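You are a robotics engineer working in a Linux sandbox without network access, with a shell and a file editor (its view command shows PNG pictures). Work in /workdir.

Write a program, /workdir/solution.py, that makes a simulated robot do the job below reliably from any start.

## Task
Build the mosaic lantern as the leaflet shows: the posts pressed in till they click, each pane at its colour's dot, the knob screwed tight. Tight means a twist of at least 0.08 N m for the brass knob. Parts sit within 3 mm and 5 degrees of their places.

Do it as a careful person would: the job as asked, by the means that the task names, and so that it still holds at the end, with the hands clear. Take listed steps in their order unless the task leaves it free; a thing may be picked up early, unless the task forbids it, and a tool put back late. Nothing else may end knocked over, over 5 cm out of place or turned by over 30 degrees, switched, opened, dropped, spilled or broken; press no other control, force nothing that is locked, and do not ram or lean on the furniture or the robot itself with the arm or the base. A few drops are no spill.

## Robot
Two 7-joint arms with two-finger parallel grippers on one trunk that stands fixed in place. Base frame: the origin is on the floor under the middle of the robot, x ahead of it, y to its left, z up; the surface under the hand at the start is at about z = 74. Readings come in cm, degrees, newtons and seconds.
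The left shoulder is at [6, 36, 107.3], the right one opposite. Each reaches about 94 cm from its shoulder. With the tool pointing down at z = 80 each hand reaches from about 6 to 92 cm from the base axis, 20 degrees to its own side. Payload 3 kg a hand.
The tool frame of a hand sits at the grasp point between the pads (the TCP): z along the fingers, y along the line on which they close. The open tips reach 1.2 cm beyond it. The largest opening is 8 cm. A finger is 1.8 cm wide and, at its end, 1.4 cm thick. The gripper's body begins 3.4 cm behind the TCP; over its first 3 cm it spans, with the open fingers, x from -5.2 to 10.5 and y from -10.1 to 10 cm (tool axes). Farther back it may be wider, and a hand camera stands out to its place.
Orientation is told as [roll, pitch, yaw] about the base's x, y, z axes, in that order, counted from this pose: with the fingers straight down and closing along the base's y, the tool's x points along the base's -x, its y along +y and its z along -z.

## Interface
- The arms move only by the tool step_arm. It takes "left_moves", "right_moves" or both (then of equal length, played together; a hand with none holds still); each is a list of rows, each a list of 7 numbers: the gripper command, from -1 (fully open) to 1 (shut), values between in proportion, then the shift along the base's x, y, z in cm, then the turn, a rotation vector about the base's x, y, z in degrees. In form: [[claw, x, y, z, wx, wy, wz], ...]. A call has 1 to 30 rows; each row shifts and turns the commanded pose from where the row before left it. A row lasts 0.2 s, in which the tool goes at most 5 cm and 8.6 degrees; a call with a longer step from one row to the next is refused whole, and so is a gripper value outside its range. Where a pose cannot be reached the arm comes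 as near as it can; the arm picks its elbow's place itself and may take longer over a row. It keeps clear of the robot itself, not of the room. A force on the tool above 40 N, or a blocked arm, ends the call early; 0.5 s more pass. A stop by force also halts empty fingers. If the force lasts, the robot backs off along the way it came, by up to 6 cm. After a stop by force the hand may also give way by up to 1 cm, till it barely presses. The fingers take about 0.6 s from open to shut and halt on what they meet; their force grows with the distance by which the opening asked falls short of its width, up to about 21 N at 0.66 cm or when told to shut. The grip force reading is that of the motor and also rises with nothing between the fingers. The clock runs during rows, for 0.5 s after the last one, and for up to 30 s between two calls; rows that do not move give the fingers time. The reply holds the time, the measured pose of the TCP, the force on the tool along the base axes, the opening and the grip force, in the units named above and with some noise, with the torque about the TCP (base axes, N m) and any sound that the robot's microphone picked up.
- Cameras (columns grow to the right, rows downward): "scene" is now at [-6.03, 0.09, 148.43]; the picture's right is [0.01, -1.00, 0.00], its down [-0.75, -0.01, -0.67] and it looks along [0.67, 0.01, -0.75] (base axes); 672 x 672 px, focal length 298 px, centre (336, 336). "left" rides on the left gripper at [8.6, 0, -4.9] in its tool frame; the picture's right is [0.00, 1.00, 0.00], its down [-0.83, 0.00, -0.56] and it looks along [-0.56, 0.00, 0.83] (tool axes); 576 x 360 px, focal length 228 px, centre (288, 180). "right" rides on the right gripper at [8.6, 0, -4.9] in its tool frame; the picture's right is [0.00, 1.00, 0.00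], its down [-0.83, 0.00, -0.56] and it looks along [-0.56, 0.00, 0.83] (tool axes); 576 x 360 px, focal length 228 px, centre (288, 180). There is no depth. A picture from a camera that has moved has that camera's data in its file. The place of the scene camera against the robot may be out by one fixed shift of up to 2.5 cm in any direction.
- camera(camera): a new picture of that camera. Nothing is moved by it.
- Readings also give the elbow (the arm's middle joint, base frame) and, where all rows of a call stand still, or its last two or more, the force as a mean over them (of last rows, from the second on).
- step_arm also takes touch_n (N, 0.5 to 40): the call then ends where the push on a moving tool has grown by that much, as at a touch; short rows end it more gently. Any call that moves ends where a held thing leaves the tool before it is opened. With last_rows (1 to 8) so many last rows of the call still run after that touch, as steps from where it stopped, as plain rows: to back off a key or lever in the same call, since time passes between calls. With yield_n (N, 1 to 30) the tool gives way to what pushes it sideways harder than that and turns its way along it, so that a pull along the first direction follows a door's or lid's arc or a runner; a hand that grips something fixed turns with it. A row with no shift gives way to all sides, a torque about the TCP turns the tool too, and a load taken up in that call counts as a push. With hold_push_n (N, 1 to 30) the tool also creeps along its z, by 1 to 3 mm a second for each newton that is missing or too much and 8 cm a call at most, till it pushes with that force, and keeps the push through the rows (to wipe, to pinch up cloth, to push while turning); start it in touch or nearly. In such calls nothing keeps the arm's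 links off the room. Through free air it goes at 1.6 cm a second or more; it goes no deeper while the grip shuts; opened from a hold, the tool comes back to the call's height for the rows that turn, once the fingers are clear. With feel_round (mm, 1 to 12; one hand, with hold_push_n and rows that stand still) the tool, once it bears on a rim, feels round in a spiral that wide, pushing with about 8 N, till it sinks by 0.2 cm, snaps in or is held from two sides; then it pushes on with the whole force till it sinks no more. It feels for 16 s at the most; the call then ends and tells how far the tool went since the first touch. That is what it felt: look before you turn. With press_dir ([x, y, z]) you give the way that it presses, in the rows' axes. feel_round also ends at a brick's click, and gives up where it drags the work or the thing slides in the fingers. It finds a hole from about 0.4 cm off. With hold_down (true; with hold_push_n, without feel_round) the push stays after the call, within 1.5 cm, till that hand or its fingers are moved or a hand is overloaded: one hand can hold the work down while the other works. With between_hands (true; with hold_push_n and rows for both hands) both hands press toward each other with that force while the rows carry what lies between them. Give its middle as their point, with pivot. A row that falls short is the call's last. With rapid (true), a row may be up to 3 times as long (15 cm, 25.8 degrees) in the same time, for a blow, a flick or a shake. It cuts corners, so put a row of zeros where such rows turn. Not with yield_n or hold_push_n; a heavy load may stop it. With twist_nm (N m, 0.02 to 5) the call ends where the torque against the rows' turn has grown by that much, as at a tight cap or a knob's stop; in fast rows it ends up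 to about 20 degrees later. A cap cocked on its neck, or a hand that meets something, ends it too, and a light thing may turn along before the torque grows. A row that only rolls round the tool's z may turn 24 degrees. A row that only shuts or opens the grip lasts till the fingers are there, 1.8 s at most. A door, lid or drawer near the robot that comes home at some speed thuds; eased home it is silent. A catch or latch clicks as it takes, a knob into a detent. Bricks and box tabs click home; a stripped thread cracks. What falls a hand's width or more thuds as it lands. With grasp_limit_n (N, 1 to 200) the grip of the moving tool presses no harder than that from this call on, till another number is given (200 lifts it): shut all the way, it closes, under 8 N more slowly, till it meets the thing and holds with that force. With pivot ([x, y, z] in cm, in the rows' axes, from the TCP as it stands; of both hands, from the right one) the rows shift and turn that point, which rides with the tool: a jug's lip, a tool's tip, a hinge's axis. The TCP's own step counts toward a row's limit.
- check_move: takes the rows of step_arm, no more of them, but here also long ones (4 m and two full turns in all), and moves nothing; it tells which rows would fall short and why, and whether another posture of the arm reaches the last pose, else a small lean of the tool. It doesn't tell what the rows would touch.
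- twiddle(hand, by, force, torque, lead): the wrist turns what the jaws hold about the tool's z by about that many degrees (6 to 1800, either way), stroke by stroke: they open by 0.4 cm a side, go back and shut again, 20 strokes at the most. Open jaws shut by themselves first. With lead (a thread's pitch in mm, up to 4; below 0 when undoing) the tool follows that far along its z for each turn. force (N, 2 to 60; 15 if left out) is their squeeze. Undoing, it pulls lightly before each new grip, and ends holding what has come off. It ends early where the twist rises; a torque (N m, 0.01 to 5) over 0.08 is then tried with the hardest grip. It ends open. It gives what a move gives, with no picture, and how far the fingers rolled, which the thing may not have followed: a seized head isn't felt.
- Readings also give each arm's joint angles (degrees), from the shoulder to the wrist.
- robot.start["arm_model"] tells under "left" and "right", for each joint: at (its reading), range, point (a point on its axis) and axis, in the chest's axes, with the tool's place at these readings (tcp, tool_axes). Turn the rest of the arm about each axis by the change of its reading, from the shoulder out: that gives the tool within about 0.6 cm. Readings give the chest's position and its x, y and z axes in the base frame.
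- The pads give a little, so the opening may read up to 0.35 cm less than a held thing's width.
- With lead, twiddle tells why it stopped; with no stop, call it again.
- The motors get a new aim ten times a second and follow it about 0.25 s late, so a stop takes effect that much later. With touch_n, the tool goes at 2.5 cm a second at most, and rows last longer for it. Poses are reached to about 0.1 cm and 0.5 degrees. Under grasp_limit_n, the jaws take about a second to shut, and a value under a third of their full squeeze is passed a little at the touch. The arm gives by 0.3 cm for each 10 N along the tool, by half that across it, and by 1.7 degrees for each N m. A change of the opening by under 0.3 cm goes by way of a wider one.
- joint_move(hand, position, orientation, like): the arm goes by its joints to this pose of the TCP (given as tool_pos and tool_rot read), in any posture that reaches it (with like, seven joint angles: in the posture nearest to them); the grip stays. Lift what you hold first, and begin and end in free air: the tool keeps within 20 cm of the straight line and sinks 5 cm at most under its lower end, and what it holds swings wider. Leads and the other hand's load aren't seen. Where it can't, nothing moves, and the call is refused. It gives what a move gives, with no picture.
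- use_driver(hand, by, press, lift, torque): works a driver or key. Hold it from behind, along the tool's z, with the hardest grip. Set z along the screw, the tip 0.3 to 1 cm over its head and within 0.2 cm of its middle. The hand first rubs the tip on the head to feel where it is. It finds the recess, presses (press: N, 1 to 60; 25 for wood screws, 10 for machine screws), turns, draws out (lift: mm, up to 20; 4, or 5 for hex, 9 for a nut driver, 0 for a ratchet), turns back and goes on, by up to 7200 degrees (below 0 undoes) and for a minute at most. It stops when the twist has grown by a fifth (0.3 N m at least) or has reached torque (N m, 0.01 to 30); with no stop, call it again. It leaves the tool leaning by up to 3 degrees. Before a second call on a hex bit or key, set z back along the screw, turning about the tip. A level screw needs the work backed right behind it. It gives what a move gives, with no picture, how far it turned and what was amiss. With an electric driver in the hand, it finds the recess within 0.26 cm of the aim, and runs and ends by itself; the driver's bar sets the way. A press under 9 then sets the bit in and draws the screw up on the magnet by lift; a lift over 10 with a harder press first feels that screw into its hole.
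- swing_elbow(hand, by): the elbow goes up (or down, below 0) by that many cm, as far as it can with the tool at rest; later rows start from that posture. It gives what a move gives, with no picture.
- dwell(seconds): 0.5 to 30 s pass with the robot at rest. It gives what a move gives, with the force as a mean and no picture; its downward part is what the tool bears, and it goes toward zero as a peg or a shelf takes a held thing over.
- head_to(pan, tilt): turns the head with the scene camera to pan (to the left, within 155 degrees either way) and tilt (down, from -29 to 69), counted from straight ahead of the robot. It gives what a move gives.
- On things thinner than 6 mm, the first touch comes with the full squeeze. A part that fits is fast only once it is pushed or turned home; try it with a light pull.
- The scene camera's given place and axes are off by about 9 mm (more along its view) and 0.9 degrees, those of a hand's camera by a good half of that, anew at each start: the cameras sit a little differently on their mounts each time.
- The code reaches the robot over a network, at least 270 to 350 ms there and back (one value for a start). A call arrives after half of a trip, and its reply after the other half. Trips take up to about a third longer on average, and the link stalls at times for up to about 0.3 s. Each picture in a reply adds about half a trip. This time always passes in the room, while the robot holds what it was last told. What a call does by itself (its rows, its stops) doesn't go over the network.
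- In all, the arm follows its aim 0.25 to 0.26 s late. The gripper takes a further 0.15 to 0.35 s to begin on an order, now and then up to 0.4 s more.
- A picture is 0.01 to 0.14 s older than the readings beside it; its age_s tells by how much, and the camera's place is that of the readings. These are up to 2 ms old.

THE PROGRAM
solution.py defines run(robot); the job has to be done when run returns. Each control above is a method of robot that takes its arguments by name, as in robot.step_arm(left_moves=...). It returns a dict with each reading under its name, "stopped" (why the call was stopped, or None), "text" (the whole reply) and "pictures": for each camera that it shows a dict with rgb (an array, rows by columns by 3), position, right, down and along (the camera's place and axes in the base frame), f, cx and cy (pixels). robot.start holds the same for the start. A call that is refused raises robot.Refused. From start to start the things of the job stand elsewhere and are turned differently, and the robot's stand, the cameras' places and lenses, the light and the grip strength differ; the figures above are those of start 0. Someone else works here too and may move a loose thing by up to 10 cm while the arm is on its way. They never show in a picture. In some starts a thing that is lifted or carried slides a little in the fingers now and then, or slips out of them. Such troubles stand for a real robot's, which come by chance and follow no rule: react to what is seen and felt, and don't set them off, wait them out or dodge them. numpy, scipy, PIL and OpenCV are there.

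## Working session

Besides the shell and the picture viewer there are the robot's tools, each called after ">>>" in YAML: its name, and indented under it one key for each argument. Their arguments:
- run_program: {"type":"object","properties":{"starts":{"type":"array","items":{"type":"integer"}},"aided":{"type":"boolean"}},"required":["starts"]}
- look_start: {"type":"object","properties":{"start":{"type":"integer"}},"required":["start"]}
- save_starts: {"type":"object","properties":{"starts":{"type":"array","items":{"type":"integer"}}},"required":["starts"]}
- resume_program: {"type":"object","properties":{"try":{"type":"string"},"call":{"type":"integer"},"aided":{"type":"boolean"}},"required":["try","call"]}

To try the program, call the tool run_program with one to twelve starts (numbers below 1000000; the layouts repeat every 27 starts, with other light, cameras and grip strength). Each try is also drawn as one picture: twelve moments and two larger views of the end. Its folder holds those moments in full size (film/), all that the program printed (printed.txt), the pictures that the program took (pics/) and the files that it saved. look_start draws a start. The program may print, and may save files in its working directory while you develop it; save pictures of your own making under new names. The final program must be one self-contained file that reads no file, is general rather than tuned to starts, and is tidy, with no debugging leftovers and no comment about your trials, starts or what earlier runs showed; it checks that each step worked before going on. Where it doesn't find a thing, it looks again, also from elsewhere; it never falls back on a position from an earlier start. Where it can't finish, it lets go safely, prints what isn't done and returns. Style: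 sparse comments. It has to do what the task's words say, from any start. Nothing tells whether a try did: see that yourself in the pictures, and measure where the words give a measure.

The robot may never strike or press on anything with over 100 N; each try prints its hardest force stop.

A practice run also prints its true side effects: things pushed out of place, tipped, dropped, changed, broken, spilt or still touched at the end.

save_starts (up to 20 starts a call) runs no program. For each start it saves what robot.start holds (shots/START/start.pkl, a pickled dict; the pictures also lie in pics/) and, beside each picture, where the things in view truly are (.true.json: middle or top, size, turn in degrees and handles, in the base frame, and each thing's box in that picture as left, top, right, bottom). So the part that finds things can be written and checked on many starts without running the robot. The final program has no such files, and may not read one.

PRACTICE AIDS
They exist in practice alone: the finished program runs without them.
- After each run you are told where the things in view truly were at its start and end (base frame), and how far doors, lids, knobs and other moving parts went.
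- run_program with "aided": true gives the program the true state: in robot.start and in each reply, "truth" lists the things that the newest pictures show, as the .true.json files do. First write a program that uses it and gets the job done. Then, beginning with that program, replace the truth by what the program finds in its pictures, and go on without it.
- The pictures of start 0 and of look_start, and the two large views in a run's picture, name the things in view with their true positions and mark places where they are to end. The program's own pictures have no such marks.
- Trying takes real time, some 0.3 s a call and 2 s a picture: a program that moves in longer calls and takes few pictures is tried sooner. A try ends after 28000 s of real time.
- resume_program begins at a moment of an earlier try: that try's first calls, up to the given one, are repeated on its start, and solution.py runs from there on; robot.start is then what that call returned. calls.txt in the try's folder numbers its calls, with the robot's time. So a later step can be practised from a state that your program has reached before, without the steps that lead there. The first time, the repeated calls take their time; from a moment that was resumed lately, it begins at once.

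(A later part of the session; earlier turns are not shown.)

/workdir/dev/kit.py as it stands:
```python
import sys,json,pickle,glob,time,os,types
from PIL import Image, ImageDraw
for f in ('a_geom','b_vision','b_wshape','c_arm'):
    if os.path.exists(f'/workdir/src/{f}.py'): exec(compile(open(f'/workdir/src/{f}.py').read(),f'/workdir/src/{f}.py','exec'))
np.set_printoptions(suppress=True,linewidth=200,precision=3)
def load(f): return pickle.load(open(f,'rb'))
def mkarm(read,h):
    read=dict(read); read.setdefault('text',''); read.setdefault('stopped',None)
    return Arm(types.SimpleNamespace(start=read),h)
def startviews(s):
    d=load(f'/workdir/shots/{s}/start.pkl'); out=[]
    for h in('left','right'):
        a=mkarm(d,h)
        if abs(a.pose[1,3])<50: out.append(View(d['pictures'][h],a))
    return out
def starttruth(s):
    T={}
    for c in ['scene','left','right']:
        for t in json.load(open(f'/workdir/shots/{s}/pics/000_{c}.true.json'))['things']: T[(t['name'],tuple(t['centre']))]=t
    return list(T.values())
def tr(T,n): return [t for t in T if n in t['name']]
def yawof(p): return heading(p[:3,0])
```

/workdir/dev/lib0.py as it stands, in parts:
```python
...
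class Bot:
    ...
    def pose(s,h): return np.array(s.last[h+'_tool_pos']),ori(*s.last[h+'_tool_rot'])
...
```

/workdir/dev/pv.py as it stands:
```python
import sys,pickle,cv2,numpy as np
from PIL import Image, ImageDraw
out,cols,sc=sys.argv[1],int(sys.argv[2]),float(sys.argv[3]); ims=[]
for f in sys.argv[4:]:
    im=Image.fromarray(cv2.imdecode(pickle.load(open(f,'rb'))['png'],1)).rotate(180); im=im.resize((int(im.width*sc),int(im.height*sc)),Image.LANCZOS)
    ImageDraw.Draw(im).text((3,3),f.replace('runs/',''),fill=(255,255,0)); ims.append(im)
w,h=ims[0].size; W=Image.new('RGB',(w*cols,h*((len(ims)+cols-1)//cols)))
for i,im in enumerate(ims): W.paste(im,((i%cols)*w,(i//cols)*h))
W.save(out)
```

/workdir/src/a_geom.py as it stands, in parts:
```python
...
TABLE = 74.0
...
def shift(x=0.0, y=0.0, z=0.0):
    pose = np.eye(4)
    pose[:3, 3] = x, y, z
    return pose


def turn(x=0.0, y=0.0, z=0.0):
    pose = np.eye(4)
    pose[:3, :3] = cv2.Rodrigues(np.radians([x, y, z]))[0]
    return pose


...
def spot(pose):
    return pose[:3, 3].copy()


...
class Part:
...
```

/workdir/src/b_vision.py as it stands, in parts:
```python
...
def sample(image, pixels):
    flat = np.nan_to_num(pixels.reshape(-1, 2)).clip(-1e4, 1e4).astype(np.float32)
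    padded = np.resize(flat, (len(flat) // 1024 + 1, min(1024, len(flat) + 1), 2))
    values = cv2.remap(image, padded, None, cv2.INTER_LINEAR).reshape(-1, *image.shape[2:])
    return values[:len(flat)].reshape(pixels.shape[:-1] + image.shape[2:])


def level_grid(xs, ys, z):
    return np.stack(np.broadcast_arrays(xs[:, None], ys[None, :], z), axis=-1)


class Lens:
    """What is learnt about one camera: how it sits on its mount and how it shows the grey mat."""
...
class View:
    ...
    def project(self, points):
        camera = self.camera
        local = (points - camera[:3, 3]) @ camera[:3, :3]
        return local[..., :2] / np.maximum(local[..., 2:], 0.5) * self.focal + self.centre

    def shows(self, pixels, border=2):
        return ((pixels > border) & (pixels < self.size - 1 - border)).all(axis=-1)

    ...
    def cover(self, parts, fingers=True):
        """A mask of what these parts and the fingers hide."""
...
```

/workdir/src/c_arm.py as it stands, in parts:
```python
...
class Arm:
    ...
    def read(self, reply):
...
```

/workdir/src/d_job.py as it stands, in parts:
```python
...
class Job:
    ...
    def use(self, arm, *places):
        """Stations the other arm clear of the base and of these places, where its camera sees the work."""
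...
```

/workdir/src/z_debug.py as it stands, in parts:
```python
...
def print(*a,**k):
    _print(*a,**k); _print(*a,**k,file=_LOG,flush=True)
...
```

>>> run_program:
  starts: [4,5,6,7,8,9]
  aided: true

```text
start 4: the program ran to its end; ended at 779 s after 367 calls; force stops 0; side effects: none; picture: runs/018_start4/film.png
truly, at the start (base frame, cm): lantern base middle [76.9, 2.0, 74.9], turned -75.0 degrees; pillar candle middle [63.0, -9.1, 77.3], turned 34.0 degrees; lantern roof middle [73.2, -26.1, 77.2], turned -145.0 degrees; yellow mosaic pane middle [82.9, 28.4, 79.4], turned 0.0 degrees; green mosaic pane middle [82.9, 32.0, 79.4], turned 0.0 degrees; purple mosaic pane middle [82.9, 24.8, 79.4], turned 0.0 degrees; yellow mosaic pane middle [82.9, 17.6, 79.4], turned 0.0 degrees; green mosaic pane middle [82.9, 14.0, 79.4], turned 0.0 degrees; purple mosaic pane middle [82.9, 21.2, 79.4], turned 0.0 degrees; brass knob middle [67.8, -14.0, 75.3], turned -126.0 degrees; brass post middle [64.8, 30.5, 79.8], turned -92.0 degrees; brass post middle [64.6, 25.5, 79.8], turned -92.0 degrees; brass post middle [64.4, 20.5, 79.8], turned -92.0 degrees; brass post middle [69.8, 30.3, 79.8], turned -92.0 degrees; brass post middle [69.6, 25.3, 79.8], turned -92.0 degrees; brass post middle [69.4, 20.3, 79.8], turned -92.0 degrees
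truly, at the end (base frame, cm): lantern base middle [68.2, 3.5, 74.9], turned -71.0 degrees; lantern roof middle [68.3, 3.5, 87.4], turned -130.0 degrees; yellow mosaic pane middle [64.3, 7.0, 79.6], turned 49.0 degrees; purple mosaic pane middle [69.2, 8.6, 79.6], turned -11.0 degrees; green mosaic pane middle [63.3, 1.8, 79.6], turned -71.0 degrees; purple mosaic pane middle [67.2, -1.6, 79.6], turned -11.0 degrees; brass knob middle [68.3, 3.5, 91.2], turned -130.0 degrees; brass post middle [70.2, -2.2, 79.9], turned -71.0 degrees; brass post middle [72.2, 8.0, 79.9], turned -116.0 degrees; brass post middle [64.3, -1.0, 79.9], turned -100.0 degrees; brass post middle [66.3, 9.2, 79.9], turned -86.0 degrees; brass post middle [62.3, 4.7, 79.9], turned -86.0 degrees; post holder middle [67.1, 25.4, 74.9], turned -92.0 degrees; pane holder middle [82.9, 22.6, 74.9], turned -90.0 degrees; lithium cell middle [68.9, -43.2, 75.9], turned -90.0 degrees; lithium cell middle [68.9, -47.4, 75.9], turned 90.0 degrees
   held 107.9 post d(tool) [-0.01  0.    2.02] tilt 0
  rim post 150.2 (0, 0)
  lean yellow pane 2
  rim green pane 442.4 (0, 0)
  lean green pane 4
!!base not seen purple pane
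!!base not seen purple pane
!!base not seen roof
!!base not seen knob

start 5: the program ran to its end; ended at 715 s after 343 calls; force stops 0; side effects: none; picture: runs/018_start5/film.png
truly, at the start (base frame, cm): lantern base middle [76.4, 1.6, 74.9], turned -90.0 degrees; pillar candle middle [58.0, 3.7, 77.3], turned -54.0 degrees; lantern roof middle [75.1, -23.3, 77.2], turned -92.0 degrees; yellow mosaic pane middle [82.9, 28.4, 79.4], turned 0.0 degrees; green mosaic pane middle [82.9, 32.0, 79.4], turned 0.0 degrees; purple mosaic pane middle [82.9, 24.8, 79.4], turned 0.0 degrees; yellow mosaic pane middle [82.9, 17.6, 79.4], turned 0.0 degrees; green mosaic pane middle [82.9, 14.0, 79.4], turned 0.0 degrees; purple mosaic pane middle [82.9, 21.2, 79.4], turned 0.0 degrees; brass knob middle [67.5, -10.9, 75.3], turned 94.0 degrees; brass post middle [63.0, 25.5, 79.8], turned -97.0 degrees; brass post middle [62.4, 20.6, 79.8], turned -97.0 degrees; brass post middle [61.8, 15.6, 79.8], turned -97.0 degrees; brass post middle [67.9, 24.9, 79.8], turned -97.0 degrees; brass post middle [67.3, 20.0, 79.8], turned -97.0 degrees; brass post middle [66.7, 15.0, 79.8], turned -97.0 degrees
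truly, at the end (base frame, cm): lantern base middle [65.7, 3.5, 74.9], turned -94.0 degrees; lantern roof middle [65.7, 3.5, 87.4], turned -94.0 degrees; yellow mosaic pane middle [63.4, 8.1, 79.6], turned 26.0 degrees; yellow mosaic pane middle [67.9, -1.2, 79.6], turned 26.0 degrees; green mosaic pane middle [60.5, 3.9, 79.6], turned -94.0 degrees; purple mosaic pane middle [62.8, -0.8, 79.6], turned -34.0 degrees; brass knob middle [65.7, 3.5, 91.2], turned 73.0 degrees; brass post middle [70.7, 0.2, 79.9], turned -94.0 degrees; brass post middle [65.3, -2.5, 79.9], turned -94.0 degrees; brass post middle [66.1, 9.5, 79.9], turned -94.0 degrees; brass post middle [60.3, 0.9, 79.9], turned -79.0 degrees; brass post middle [60.7, 6.8, 79.9], turned -79.0 degrees; post holder middle [64.8, 20.3, 74.9], turned -97.0 degrees; pane holder middle [82.9, 23.1, 74.9], turned -90.0 degrees; lithium cell middle [68.9, -43.2, 75.9], turned -90.0 degrees; lithium cell middle [68.9, -47.4, 75.9], turned 90.0 degrees
!!base not seen purple pane
!!base not seen purple pane
  lean purple pane 2
!!base not seen roof
!!base not seen knob

start 6: the program ran to its end; ended at 855 s after 418 calls; force stops 0; side effects: none; picture: runs/018_start6/film.png
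truly, at the start (base frame, cm): lantern base middle [77.1, -10.1, 74.9], turned -97.0 degrees; pillar candle middle [58.0, -16.5, 77.3], turned 155.0 degrees; lantern roof middle [79.4, -25.4, 77.2], turned -90.0 degrees; yellow mosaic pane middle [82.9, 21.3, 79.4], turned 0.0 degrees; green mosaic pane middle [82.9, 24.9, 79.4], turned 0.0 degrees; purple mosaic pane middle [82.9, 17.7, 79.4], turned 0.0 degrees; yellow mosaic pane middle [82.9, 10.5, 79.4], turned 0.0 degrees; green mosaic pane middle [82.9, 6.9, 79.4], turned 0.0 degrees; purple mosaic pane middle [82.9, 14.1, 79.4], turned 0.0 degrees; brass knob middle [56.9, -31.9, 75.3], turned 56.0 degrees; brass post middle [62.9, 12.2, 79.8], turned -95.0 degrees; brass post middle [62.5, 7.2, 79.8], turned -95.0 degrees; brass post middle [62.0, 2.2, 79.8], turned -95.0 degrees; brass post middle [67.9, 11.7, 79.8], turned -95.0 degrees; brass post middle [67.5, 6.7, 79.8], turned -95.0 degrees; brass post middle [67.0, 1.8, 79.8], turned -95.0 degrees
truly, at the end (base frame, cm): lantern base middle [61.3, -8.7, 74.9], turned -101.0 degrees; lantern roof middle [61.3, -8.7, 87.4], turned -99.0 degrees; yellow mosaic pane middle [59.6, -3.7, 79.6], turned 19.0 degrees; green mosaic pane middle [56.2, -7.7, 79.6], turned -101.0 degrees; purple mosaic pane middle [64.7, -4.8, 79.6], turned -41.0 degrees; purple mosaic pane middle [57.9, -12.6, 79.6], turned -41.0 degrees; brass knob middle [61.3, -8.7, 91.2], turned 68.0 degrees; brass post middle [67.0, -6.7, 79.9], turned -101.0 degrees; brass post middle [60.2, -14.6, 79.9], turned -102.0 degrees; brass post middle [62.4, -2.8, 79.9], turned -101.0 degrees; brass post middle [55.7, -10.6, 79.9], turned -116.0 degrees; brass post middle [56.8, -4.7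, 79.9], turned -117.0 degrees; post holder middle [65.0, 7.0, 74.9], turned -95.0 degrees; pane holder middle [82.9, 15.9, 74.9], turned -90.0 degrees; fan rotor middle [64.9, 46.7, 75.0], turned -90.0 degrees; lithium cell middle [68.9, -50.2, 75.9], turned -90.0 degrees
  rim post 129.5 (0, 0)
  rim post 143.3 (0, 0)
  rim post 157.0 (0.12, 0)
  rim post 165.8 (-0.12, 0)
!!base not seen green pane
!!base not seen purple pane
  rim purple pane 550.9 (0, 0)
  rim purple pane 557.1 (0, 0)
!!base not seen purple pane
!!base not seen knob

start 7: the program ran to its end; ended at 771 s after 377 calls; force stops 0; side effects: none; picture: runs/018_start7/film.png
truly, at the start (base frame, cm): lantern base middle [76.4, -5.4, 74.9], turned -90.0 degrees; pillar candle middle [59.2, -14.6, 77.3], turned 130.0 degrees; lantern roof middle [79.9, -27.4, 77.2], turned -87.0 degrees; yellow mosaic pane middle [82.9, 21.3, 79.4], turned 0.0 degrees; green mosaic pane middle [82.9, 24.9, 79.4], turned 0.0 degrees; purple mosaic pane middle [82.9, 17.7, 79.4], turned 0.0 degrees; yellow mosaic pane middle [82.9, 10.5, 79.4], turned 0.0 degrees; green mosaic pane middle [82.9, 6.9, 79.4], turned 0.0 degrees; purple mosaic pane middle [82.9, 14.1, 79.4], turned 0.0 degrees; brass knob middle [57.3, -31.9, 75.3], turned -56.0 degrees; brass post middle [63.5, 19.1, 79.8], turned -85.0 degrees; brass post middle [63.9, 14.1, 79.8], turned -85.0 degrees; brass post middle [64.3, 9.1, 79.8], turned -85.0 degrees; brass post middle [68.5, 19.5, 79.8], turned -85.0 degrees; brass post middle [68.9, 14.5, 79.8], turned -85.0 degrees; brass post middle [69.3, 9.5, 79.8], turned -85.0 degrees
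truly, at the end (base frame, cm): lantern base middle [64.4, -3.2, 74.9], turned -89.0 degrees; lantern roof middle [64.4, -3.2, 87.4], turned -87.0 degrees; yellow mosaic pane middle [61.8, 1.3, 79.6], turned 31.0 degrees; purple mosaic pane middle [66.9, 1.3, 79.6], turned -29.0 degrees; green mosaic pane middle [59.2, -3.3, 79.6], turned -89.0 degrees; purple mosaic pane middle [61.8, -7.8, 79.6], turned -29.0 degrees; brass knob middle [64.4, -3.2, 91.2], turned -42.0 degrees; brass post middle [64.4, -9.2, 79.9], turned -89.0 degrees; brass post middle [69.5, -0.1, 79.9], turned -135.0 degrees; brass post middle [59.2, -6.3, 79.9], turned -89.0 degrees; brass post middle [64.3, 2.8, 79.9], turned -105.0 degrees; brass post middle [59.1, -0.3, 79.9], turned -45.0 degrees; post holder middle [66.4, 14.3, 74.9], turned -86.0 degrees; pane holder middle [82.9, 15.6, 74.9], turned -90.0 degrees; fan rotor middle [64.9, 46.7, 75.0], turned -90.0 degrees; lithium cell middle [68.9, -50.2, 75.9], turned -90.0 degrees
  lean yellow pane 2
!!base not seen purple pane
!!base not seen purple pane
  rim purple pane 516.0 (0, 0)
!!base not seen roof
!!base not seen knob

start 8: the program ran to its end; ended at 832 s after 396 calls; force stops 0; side effects: none; picture: runs/018_start8/film.png
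truly, at the start (base frame, cm): lantern base middle [72.9, -8.6, 74.9], turned -93.0 degrees; pillar candle middle [59.5, -27.5, 77.3], turned -118.0 degrees; lantern roof middle [79.4, -25.4, 77.2], turned -90.0 degrees; yellow mosaic pane middle [82.9, 21.3, 79.4], turned 0.0 degrees; green mosaic pane middle [82.9, 24.9, 79.4], turned 0.0 degrees; purple mosaic pane middle [82.9, 17.7, 79.4], turned 0.0 degrees; yellow mosaic pane middle [82.9, 10.5, 79.4], turned 0.0 degrees; green mosaic pane middle [82.9, 6.9, 79.4], turned 0.0 degrees; purple mosaic pane middle [82.9, 14.1, 79.4], turned 0.0 degrees; brass knob middle [60.4, -19.1, 75.3], turned 109.0 degrees; brass post middle [64.5, 23.4, 79.8], turned -87.0 degrees; brass post middle [64.7, 18.4, 79.8], turned -87.0 degrees; brass post middle [64.9, 13.4, 79.8], turned -87.0 degrees; brass post middle [69.5, 23.7, 79.8], turned -87.0 degrees; brass post middle [69.7, 18.7, 79.8], turned -87.0 degrees; brass post middle [69.9, 13.7, 79.8], turned -87.0 degrees
truly, at the end (base frame, cm): lantern base middle [64.3, -3.3, 74.9], turned -96.0 degrees; lantern roof middle [64.3, -3.3, 87.4], turned -96.0 degrees; yellow mosaic pane middle [62.3, 1.5, 79.6], turned 24.0 degrees; green mosaic pane middle [59.2, -2.8, 79.6], turned -96.0 degrees; purple mosaic pane middle [67.3, 0.9, 79.6], turned -36.0 degrees; purple mosaic pane middle [61.2, -7.5, 79.6], turned -36.0 degrees; brass knob middle [64.3, -3.3, 91.2], turned 99.0 degrees; brass post middle [63.7, -9.2, 79.9], turned -115.0 degrees; brass post middle [64.9, 2.7, 79.9], turned -81.0 degrees; brass post middle [58.9, -5.7, 79.9], turned -111.0 degrees; brass post middle [59.5, 0.2, 79.9], turned -96.0 degrees; post holder middle [67.2, 18.6, 74.9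], turned -87.0 degrees; pane holder middle [83.0, 15.8, 74.9], turned -90.0 degrees; fan rotor middle [64.9, 46.7, 75.0], turned -90.0 degrees; lithium cell middle [68.9, -50.2, 75.9], turned -90.0 degrees
   held 179.3 post d(tool) [-0.03  0.07  1.85] tilt 1
  rim post 233.3 (0, 0)
  rim post 270.5 (0, 0)
  rim yellow pane 345.3 (0, 0)
  lean green pane 4
   held 467.1 green pane d(tool) [0.33 0.04 1.03] tilt 0
!!base not seen green pane
!!base not seen purple pane
!!base not seen purple pane
!!MOVED roof [ 79.4 -25.4  74. ] [71.5, -29.8, 77.2]
!!base not seen roof
!!base not seen knob

start 9: the program ran to its end; ended at 806 s after 377 calls; force stops 0; side effects: none; picture: runs/018_start9/film.png
truly, at the start (base frame, cm): lantern base middle [75.7, -5.1, 74.9], turned -93.0 degrees; pillar candle middle [65.1, -14.5, 77.3], turned 38.0 degrees; lantern roof middle [73.1, -29.9, 77.2], turned -97.0 degrees; yellow mosaic pane middle [82.9, 21.3, 79.4], turned 0.0 degrees; green mosaic pane middle [82.9, 24.9, 79.4], turned 0.0 degrees; purple mosaic pane middle [82.9, 17.7, 79.4], turned 0.0 degrees; yellow mosaic pane middle [82.9, 10.5, 79.4], turned 0.0 degrees; green mosaic pane middle [82.9, 6.9, 79.4], turned 0.0 degrees; purple mosaic pane middle [82.9, 14.1, 79.4], turned 0.0 degrees; brass knob middle [60.9, -11.0, 75.3], turned 155.0 degrees; brass post middle [63.7, 18.5, 79.8], turned -85.0 degrees; brass post middle [64.1, 13.5, 79.8], turned -85.0 degrees; brass post middle [64.5, 8.6, 79.8], turned -85.0 degrees; brass post middle [68.7, 18.9, 79.8], turned -85.0 degrees; brass post middle [69.1, 13.9, 79.8], turned -85.0 degrees; brass post middle [69.5, 9.0, 79.8], turned -85.0 degrees
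truly, at the end (base frame, cm): lantern base middle [63.6, -3.8, 74.9], turned -94.0 degrees; lantern roof middle [63.6, -3.8, 87.4], turned -93.0 degrees; yellow mosaic pane middle [61.4, 0.9, 79.6], turned 26.0 degrees; green mosaic pane middle [58.4, -3.4, 79.6], turned -94.0 degrees; purple mosaic pane middle [66.3, 0.2, 79.6], turned -34.0 degrees; purple mosaic pane middle [60.7, -8.1, 79.6], turned -34.0 degrees; brass knob middle [63.6, -3.8, 91.2], turned 88.0 degrees; brass post middle [63.2, -9.8, 79.9], turned -95.0 degrees; brass post middle [64.1, 2.2, 79.9], turned -65.0 degrees; brass post middle [58.2, -6.4, 79.9], turned -110.0 degrees; brass post middle [58.7, -0.4, 79.9], turned -64.0 degrees; post holder middle [66.6, 13.7, 74.9], turned -85.0 degrees; pane holder middle [83.0, 15.6, 74.9], turned -90.0 degrees; fan rotor middle [64.9, 46.7, 75.0], turned -90.0 degrees; lithium cell middle [68.9, -50.2, 75.9], turned -90.0 degrees
   held 162.4 post d(tool) [0.08 0.   2.53] tilt 0
  rim post 235.6 (0, 0)
!!base not seen purple pane
  lean purple pane 4
!!base not seen purple pane
!!MOVED roof [ 73.1 -29.9  74. ] [65.9, -32.0, 77.2]
!!base not seen roof
!!base not seen knob
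```

```bash
cd /workdir && python - <<'E'
import pickle,glob,numpy as np
for s in (8,9):
    last=None
    for f in sorted(glob.glob(f'/workdir/runs/018_start{s}/v*.pkl')):
        d=pickle.load(open(f,'rb'))
        r=[t['centre'] for t in d['truth'] if 'roof' in t['name']]
        if r and r!=last: print(s,f.split('/')[-1],d['t'],r,'prev seen',prev if last else ''); last=r
        if r: prev=(f.split('/')[-1],d['t'])
E
grep -n "fit_roof" runs/018_start9/log.txt | head -1; awk '/fit_roof/{f=1} f' runs/018_start9/log.txt | cut -c1-230 | grep -v PIC | head -70
```

```text
8 v001_overview.pkl 1.5 [[79.4, -25.4, 77.2]] prev seen 
8 v105_take.pkl 595.2 [[71.5, -29.8, 77.2]] prev seen ('v104_fit_pane.pkl', 586.5)
8 v107_take.pkl 606.2 [[71.6, -29.8, 79.8]] prev seen ('v106_take.pkl', 599.3)
8 v108_aim.pkl 611.2 [[64.2, -3.2, 94.8]] prev seen ('v107_take.pkl', 606.2)
8 v110_enter.pkl 616.0 [[64.3, -3.3, 88.6]] prev seen ('v109_aim.pkl', 611.2)
8 v112_fit_roof.pkl 625.5 [[64.3, -3.3, 87.4]] prev seen ('v111_enter.pkl', 616.0)
9 v001_overview.pkl 1.5 [[73.1, -29.9, 77.2]] prev seen 
9 v103_take.pkl 573.0 [[65.9, -32.0, 77.2]] prev seen ('v102_fit_pane.pkl', 564.2)
9 v105_take.pkl 583.7 [[65.9, -32.0, 79.6]] prev seen ('v104_take.pkl', 576.8)
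9 v106_aim.pkl 588.7 [[63.4, -3.6, 94.7]] prev seen ('v105_take.pkl', 583.7)
9 v108_enter.pkl 596.0 [[63.6, -3.8, 88.7]] prev seen ('v107_aim.pkl', 588.7)
9 v110_fit_roof.pkl 604.2 [[63.6, -3.8, 87.4]] prev seen ('v109_enter.pkl', 596.0)
406:568.4 l travel<use<take<fit_roof p[62.69, 19.18, 97.51] r[0.0, -29.8, -90.4] F[-0.3, 0.2, 0.2] w8.01 j4 121.1 j7 -91.5 
568.4 l travel<use<take<fit_roof p[62.69, 19.18, 97.51] r[0.0, -29.8, -90.4] F[-0.3, 0.2, 0.2] w8.01 j4 121.1 j7 -91.5 
573.0 r travel<take<fit_roof<g p[73.08, -30.04, 82.12] r[0.1, 0.0, 23.0] F[-0.7, -0.1, 0.3] w6.01 j4 97.6 j7 -21.3 
!!MOVED roof [ 73.1 -29.9  74. ] [65.9, -32.0, 77.2]
576.8 r travel<take<fit_roof<g p[65.81, -32.0, 81.97] r[0.1, 0.0, 23.0] F[0.9, 0.8, -0.5] w6.01 j4 116.1 j7 -23.8 
578.5 r take<fit_roof<g p[66.06, -31.95, 79.48] r[-0.3, 0.2, 23.0] F[0.2, -0.5, 0.8] w6.01 j4 114.8 j7 -23.5 
580.1 r take<fit_roof<g p[65.95, -31.97, 78.91] r[0.1, -0.1, 23.0] F[0.2, -0.6, 0.7] w6.01 j4 114.9 j7 -24.1 
582.1 r jaws<take<fit_roof<g p[65.95, -31.97, 78.91] r[0.1, -0.1, 23.0] F[-0.3, 0.2, 1.8] w3.71 j4 114.9 j7 -24.2 
583.7 r take<fit_roof<g p[65.95, -32.02, 81.29] r[0.1, -0.1, 23.0] F[-0.4, 0.4, -2.3] w3.71 j4 115.6 j7 -23.8 
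   held 583.7 roof d(tool) [-0.02  0.05 -0.02] tilt 0
588.7 r travel<aim<insert<fit_roof p[63.48, -3.57, 96.31] r[0.2, -0.1, 25.5] F[-0.1, 0.9, -1.6] w3.71 j4 99.7 j7 4.2 
   held 588.7 roof d(tool) [ 0.03  0.01 -0.1 ] tilt 0
   base False [63.6 -3.8 74. ] 55.55
!!base not seen roof
591.2 r enter<insert<fit_roof<g p[63.71, -3.89, 93.02] r[0.2, -0.1, 25.5] F[0.4, -0.3, -1.5] w3.71 j4 100.8 j7 4.0 
593.5 r enter<insert<fit_roof<g p[63.71, -3.84, 90.29] r[0.2, -0.1, 25.5] F[-0.1, -0.3, -2.5] w3.71 j4 101.4 j7 4.0 
594.7 r settle<enter<insert<fit_roof p[63.71, -3.84, 90.31] r[0.2, -0.1, 25.5] F[-0.3, -0.6, -1.9] w3.71 j4 101.5 j7 4.0 
596.0 r settle<enter<insert<fit_roof p[63.62, -3.75, 90.31] r[0.2, -0.1, 25.5] F[0.6, -0.7, -1.6] w3.71 j4 101.5 j7 4.2 
   held 596.0 roof d(tool) [-0.02 -0.04 -0.1 ] tilt 0
599.3 r enter<insert<fit_roof<g p[63.61, -3.74, 89.51] r[0.2, -0.1, 25.5] F[0.2, 0.2, -1.9] w3.71 j4 101.6 j7 4.2 
   enter roof True (0, 0) [-0.04  0.04  0.45]
601.1 r insert<fit_roof<g p[63.66, -3.67, 89.39] r[0.2, -0.4, 25.7] F[0.2, 0.9, -0.6] w3.71 j4 101.7 j7 4.0 stopped in row 5 (right hand): TOUCH
602.6 r jaws<let_go<fit_roof<g p[63.65, -3.74, 89.31] r[-0.2, -0.1, 25.7] F[0.4, 0.2, -0.1] w4.91 j4 101.5 j7 4.3 
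604.2 r fit_roof<g p[63.47, -3.71, 96.25] r[-0.2, -0.1, 25.7] F[-0.1, -0.1, -0.5] w4.91 j4 100.0 j7 4.4 
608.3 r travel<take<fit_knob<g p[57.05, -18.82, 81.25] r[0.1, -0.1, 30.0] F[-0.2, -0.1, -0.6] w4.52 j4 129.2 j7 -11.9 
610.0 r take<fit_knob<g p[57.03, -18.94, 78.5] r[0.1, -0.1, 30.0] F[0.0, 0.0, -0.5] w4.52 j4 128.5 j7 -12.0 
612.3 r take<fit_knob<g p[57.1, -18.89, 75.47] r[0.1, -0.1, 30.0] F[0.3, 0.8, -1.2] w4.52 j4 127.0 j7 -11.9 
614.3 r jaws<take<fit_knob<g p[57.09, -18.92, 75.46] r[-0.2, 0.1, 30.1] F[0.1, -0.1, -0.1] w2.35 j4 126.9 j7 -11.6 
615.9 r take<fit_knob<g p[56.97, -18.9, 77.97] r[-0.2, 0.1, 30.1] F[0.2, 0.1, -0.5] w2.35 j4 128.3 j7 -11.4 
   held 615.9 knob d(tool) [-0.09 -0.08 -0.09] tilt 1
620.4 r travel<aim<fit_knob<g p[63.76, -3.8, 96.69] r[-0.1, 0.2, 40.4] F[0.3, 0.0, -0.9] w2.35 j4 98.9 j7 -9.6 
   held 620.4 knob d(tool) [-0.1  -0.02 -0.07] tilt 0
   base False [63.6 -3.8 74. ] 55.55
!!base not seen knob
624.3 r fit_knob<g p[63.64, -3.72, 92.49] r[-0.1, 0.2, 40.4] F[0.9, 0.3, -0.6] w2.35 j4 100.6 j7 -10.0 
625.5 r settle<fit_knob<g p[63.65, -3.71, 92.7] r[-0.1, 0.2, 40.4] F[-0.2, -0.6, -0.7] w2.35 j4 100.6 j7 -10.0 
628.4 r fit_knob<g p[63.67, -3.77, 91.85] r[0.3, 0.1, 40.9] F[0.2, -0.2, 0.2] w2.35 j4 100.8 j7 -10.8 stopped in row 10 (right hand): TOUCH
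693.9 r fit_knob<g p[63.64, -3.78, 91.66] r[-0.7, -0.2, -99.7] F[0.1, 0.3, 0.0] w3.76 j4 100.1 j7 118.8 fingers rolled: 1040.0 strokes: 7
757.1 r fit_knob<g p[63.62, -3.79, 91.53] r[-0.2, 0.1, -99.9] F[-0.2, -0.5, -0.1] w3.76 j4 100.7 j7 118.7 fingers rolled: 900.0 strokes: 6
793.6 r fit_knob<g p[63.64, -3.8, 91.47] r[0.0, 0.1, 91.0] F[-0.8, 0.1, -0.1] w3.74 j4 101.0 j7 -56.9 fingers rolled: 209.0 strokes: 4 stopped: the twist at the wrist rose to the torque asked for
795.9 r fit_knob<g p[63.65, -3.73, 95.46] r[0.0, 0.1, 91.0] F[0.5, 0.4, 0.1] w5.03 j4 99.6 j7 -57.4 
800.8 r travel<overview p[57.99, -18.98, 103.97] r[0.0, 0.2, 0.1] F[-0.1, 0.5, 0.5] w8.0 j4 121.1 j7 18.0 
805.7 l travel<overview p[57.95, 18.91, 104.04] r[0.1, 0.0, -0.1] F[0.0, 0.1, 0.0] w8.01 j4 121.2 j7 19.7 
```

```bash
cd /workdir && R=runs/018_start9 && ls $R/v1*.pkl | xargs -n1 basename | tr '\n' ' ' && python dev/pv.py /tmp/a.png 3 0.9 $R/v10[2-9]* $R/v11[0-8]* $R/v013*
```

```text
v100_enter.pkl v101_enter.pkl v102_fit_pane.pkl v103_take.pkl v104_take.pkl v105_take.pkl v106_aim.pkl v107_aim.pkl v108_enter.pkl v109_enter.pkl v110_fit_roof.pkl v111_fit_roof.pkl v112_take.pkl v113_take.pkl v114_aim.pkl v115_aim.pkl v116_fit_knob.pkl v117_fit_knob.pkl v118_overview.pkl v119_overview.pkl 
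```

View /tmp/a.png

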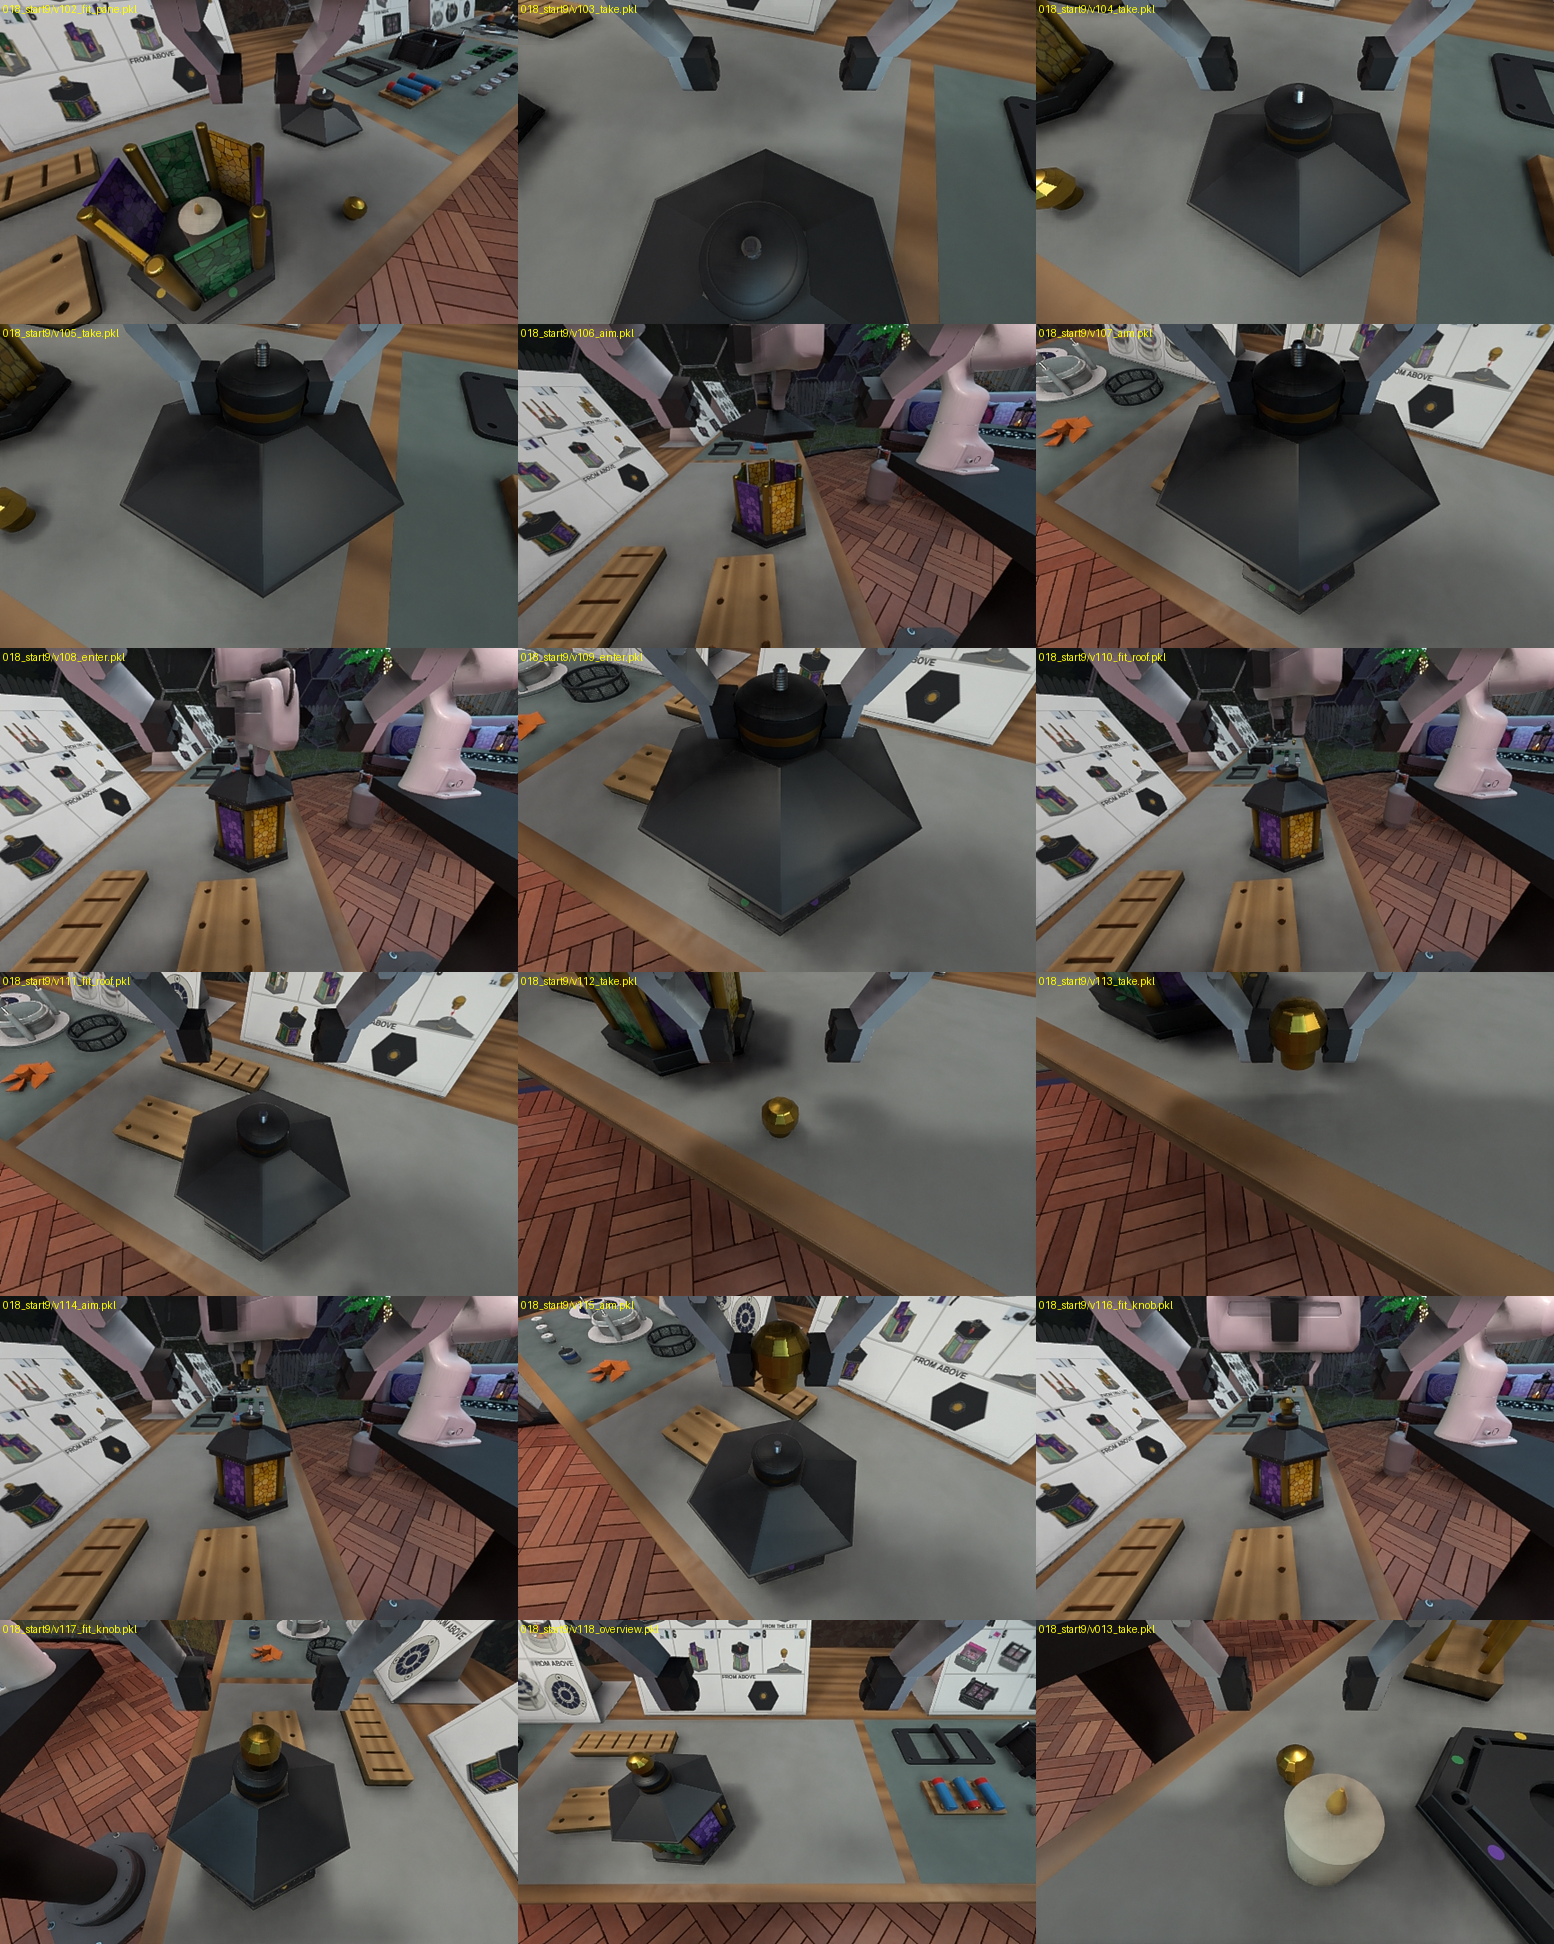

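```bash
cd /workdir && cat >> dev/kit.py <<'E'
NAMES={'base':'lantern base','candle':'pillar candle','roof':'lantern roof','knob':'brass knob','post':'brass post','holder':'post holder','rack':'pane holder'}
def pname(p): return NAMES.get(p.kind) or f'{p.colour} mosaic pane'
def tpose(t):
    dy=90 if 'lantern' in t['name'] else 0
    return shift(t['centre'][0],t['centre'][1],t['centre'][2]-t['size'][2]/2)@turn(z=t['yaw']+dy)
def vload(f):
    d=load(f); lens=Lens(); lens.offset=d['offset']; lens.grey=d['grey']
    pic=dict(d['pic'],rgb=cv2.imdecode(d['png'],1))
    v=View(pic,types.SimpleNamespace(lens=lens,pose=d['pose'],width=d['width'])); v.raw=pic['rgb']; v.d=d; v.name=f
    v.parts=[]
    for k,c,p,s in d['parts']:
        q=Part(k,p,c); q.seat=s; v.parts.append(q)
    return v
def montage(ims,out,cols,sc=1):
    ims=[cv2.resize(i,None,fx=sc,fy=sc,interpolation=cv2.INTER_AREA if sc<1 else cv2.INTER_NEAREST) for i in ims]
    ims=[np.dstack([i]*3) if i.ndim==2 else i for i in ims]
    h=max(i.shape[0] for i in ims); w=max(i.shape[1] for i in ims); W=np.zeros((h*((len(ims)+cols-1)//cols),w*cols,3),np.uint8)
    for k,i in enumerate(ims): W[k//cols*h:k//cols*h+i.shape[0],k%cols*w:k%cols*w+i.shape[1]]=i
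    Image.fromarray(W).save(out)
E
cat > dev/t_col.py <<'E'
exec(open('/workdir/dev/kit.py').read())
import matplotlib; matplotlib.use('Agg'); import matplotlib.pyplot as plt
S={}
rng=np.random.default_rng(0)
for run in glob.glob('runs/018_*')+glob.glob('runs/015_*'):
    for f in sorted(glob.glob(run+'/v*.pkl')):
        if not('take' in f or 'aim' in f): continue
        v=vload(f); P=[p for p in v.parts if p.pose is not None]
        if v.d['load'] is None and 'aim' in f: continue
        M={id(p):v.cover([p],False)>0 for p in P}; fing=cv2.dilate(v.cover([]),np.ones((9,9)))>0
        allm=sum(m.astype(int) for m in M.values())
        for p in P:
            if np.linalg.norm(p.middle-spot(v.camera))>28: continue
            oth=sum(M[id(q)].astype(np.uint8) for q in P if q is not p and (q.kind not in('holder','rack','base') or p.kind in('holder','rack','base')))
            m=(cv2.erode(M[id(p)].astype(np.uint8),np.ones((3,3)))>0)&~(cv2.dilate(oth,np.ones((5,5)))>0)&~fing
            k=p.colour or p.kind
            if p.kind=='pane' and abs((spot(v.camera)-p.middle)@p.pose[:3,1])<0.5: k+='_edge'
            x=v.rgb[m]
            if len(x): S.setdefault(k,[]).append(x[rng.integers(len(x),size=min(60,len(x)))])
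        g=level_grid(np.arange(55.,87,.7),np.arange(-28.,28,.7),TABLE).reshape(-1,3); px=v.project(g); ok=v.shows(px)
        ok&=sample(cv2.dilate(((allm>0)|fing).astype(np.float32),np.ones((9,9))),px)==0
        x=sample(v.rgb,px)[ok]
        if len(x): S.setdefault('mat',[]).append(x[rng.integers(len(x),size=60)])
S={k:np.concatenate(x) for k,x in S.items()}; pickle.dump(S,open('/tmp/cols.pkl','wb'))
fig,ax=plt.subplots(2,2,figsize=(16,12))
for grp,a in ((['post','knob','yellow','yellow_edge','holder','rack','candle'],ax[0]),(['green','green_edge','purple','purple_edge','roof','base','mat'],ax[1])):
  for k in grp:
    x=S[k][rng.integers(len(S[k]),size=1500)]; L=np.log(x+0.08)
    a[0].plot(L[:,0]-L[:,1],L[:,1]-L[:,2],'.',ms=2,label=k); a[1].plot(L[:,1],L[:,1]-L[:,2],'.',ms=2)
  a[0].legend(markerscale=8); a[0].grid(); a[1].grid(); a[0].set_xlabel('rg'); a[0].set_ylabel('gb'); a[1].set_xlabel('Lg')
plt.tight_layout(); plt.savefig('/tmp/a.png',dpi=80)
E
python dev/t_col.py
```

```text
Traceback (most recent call last):
  File "/workdir/dev/t_col.py", line 2, in <module>
    import matplotlib; matplotlib.use('Agg'); import matplotlib.pyplot as plt
    ^^^^^^^^^^^^^^^^^
ModuleNotFoundError: No module named 'matplotlib'
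```

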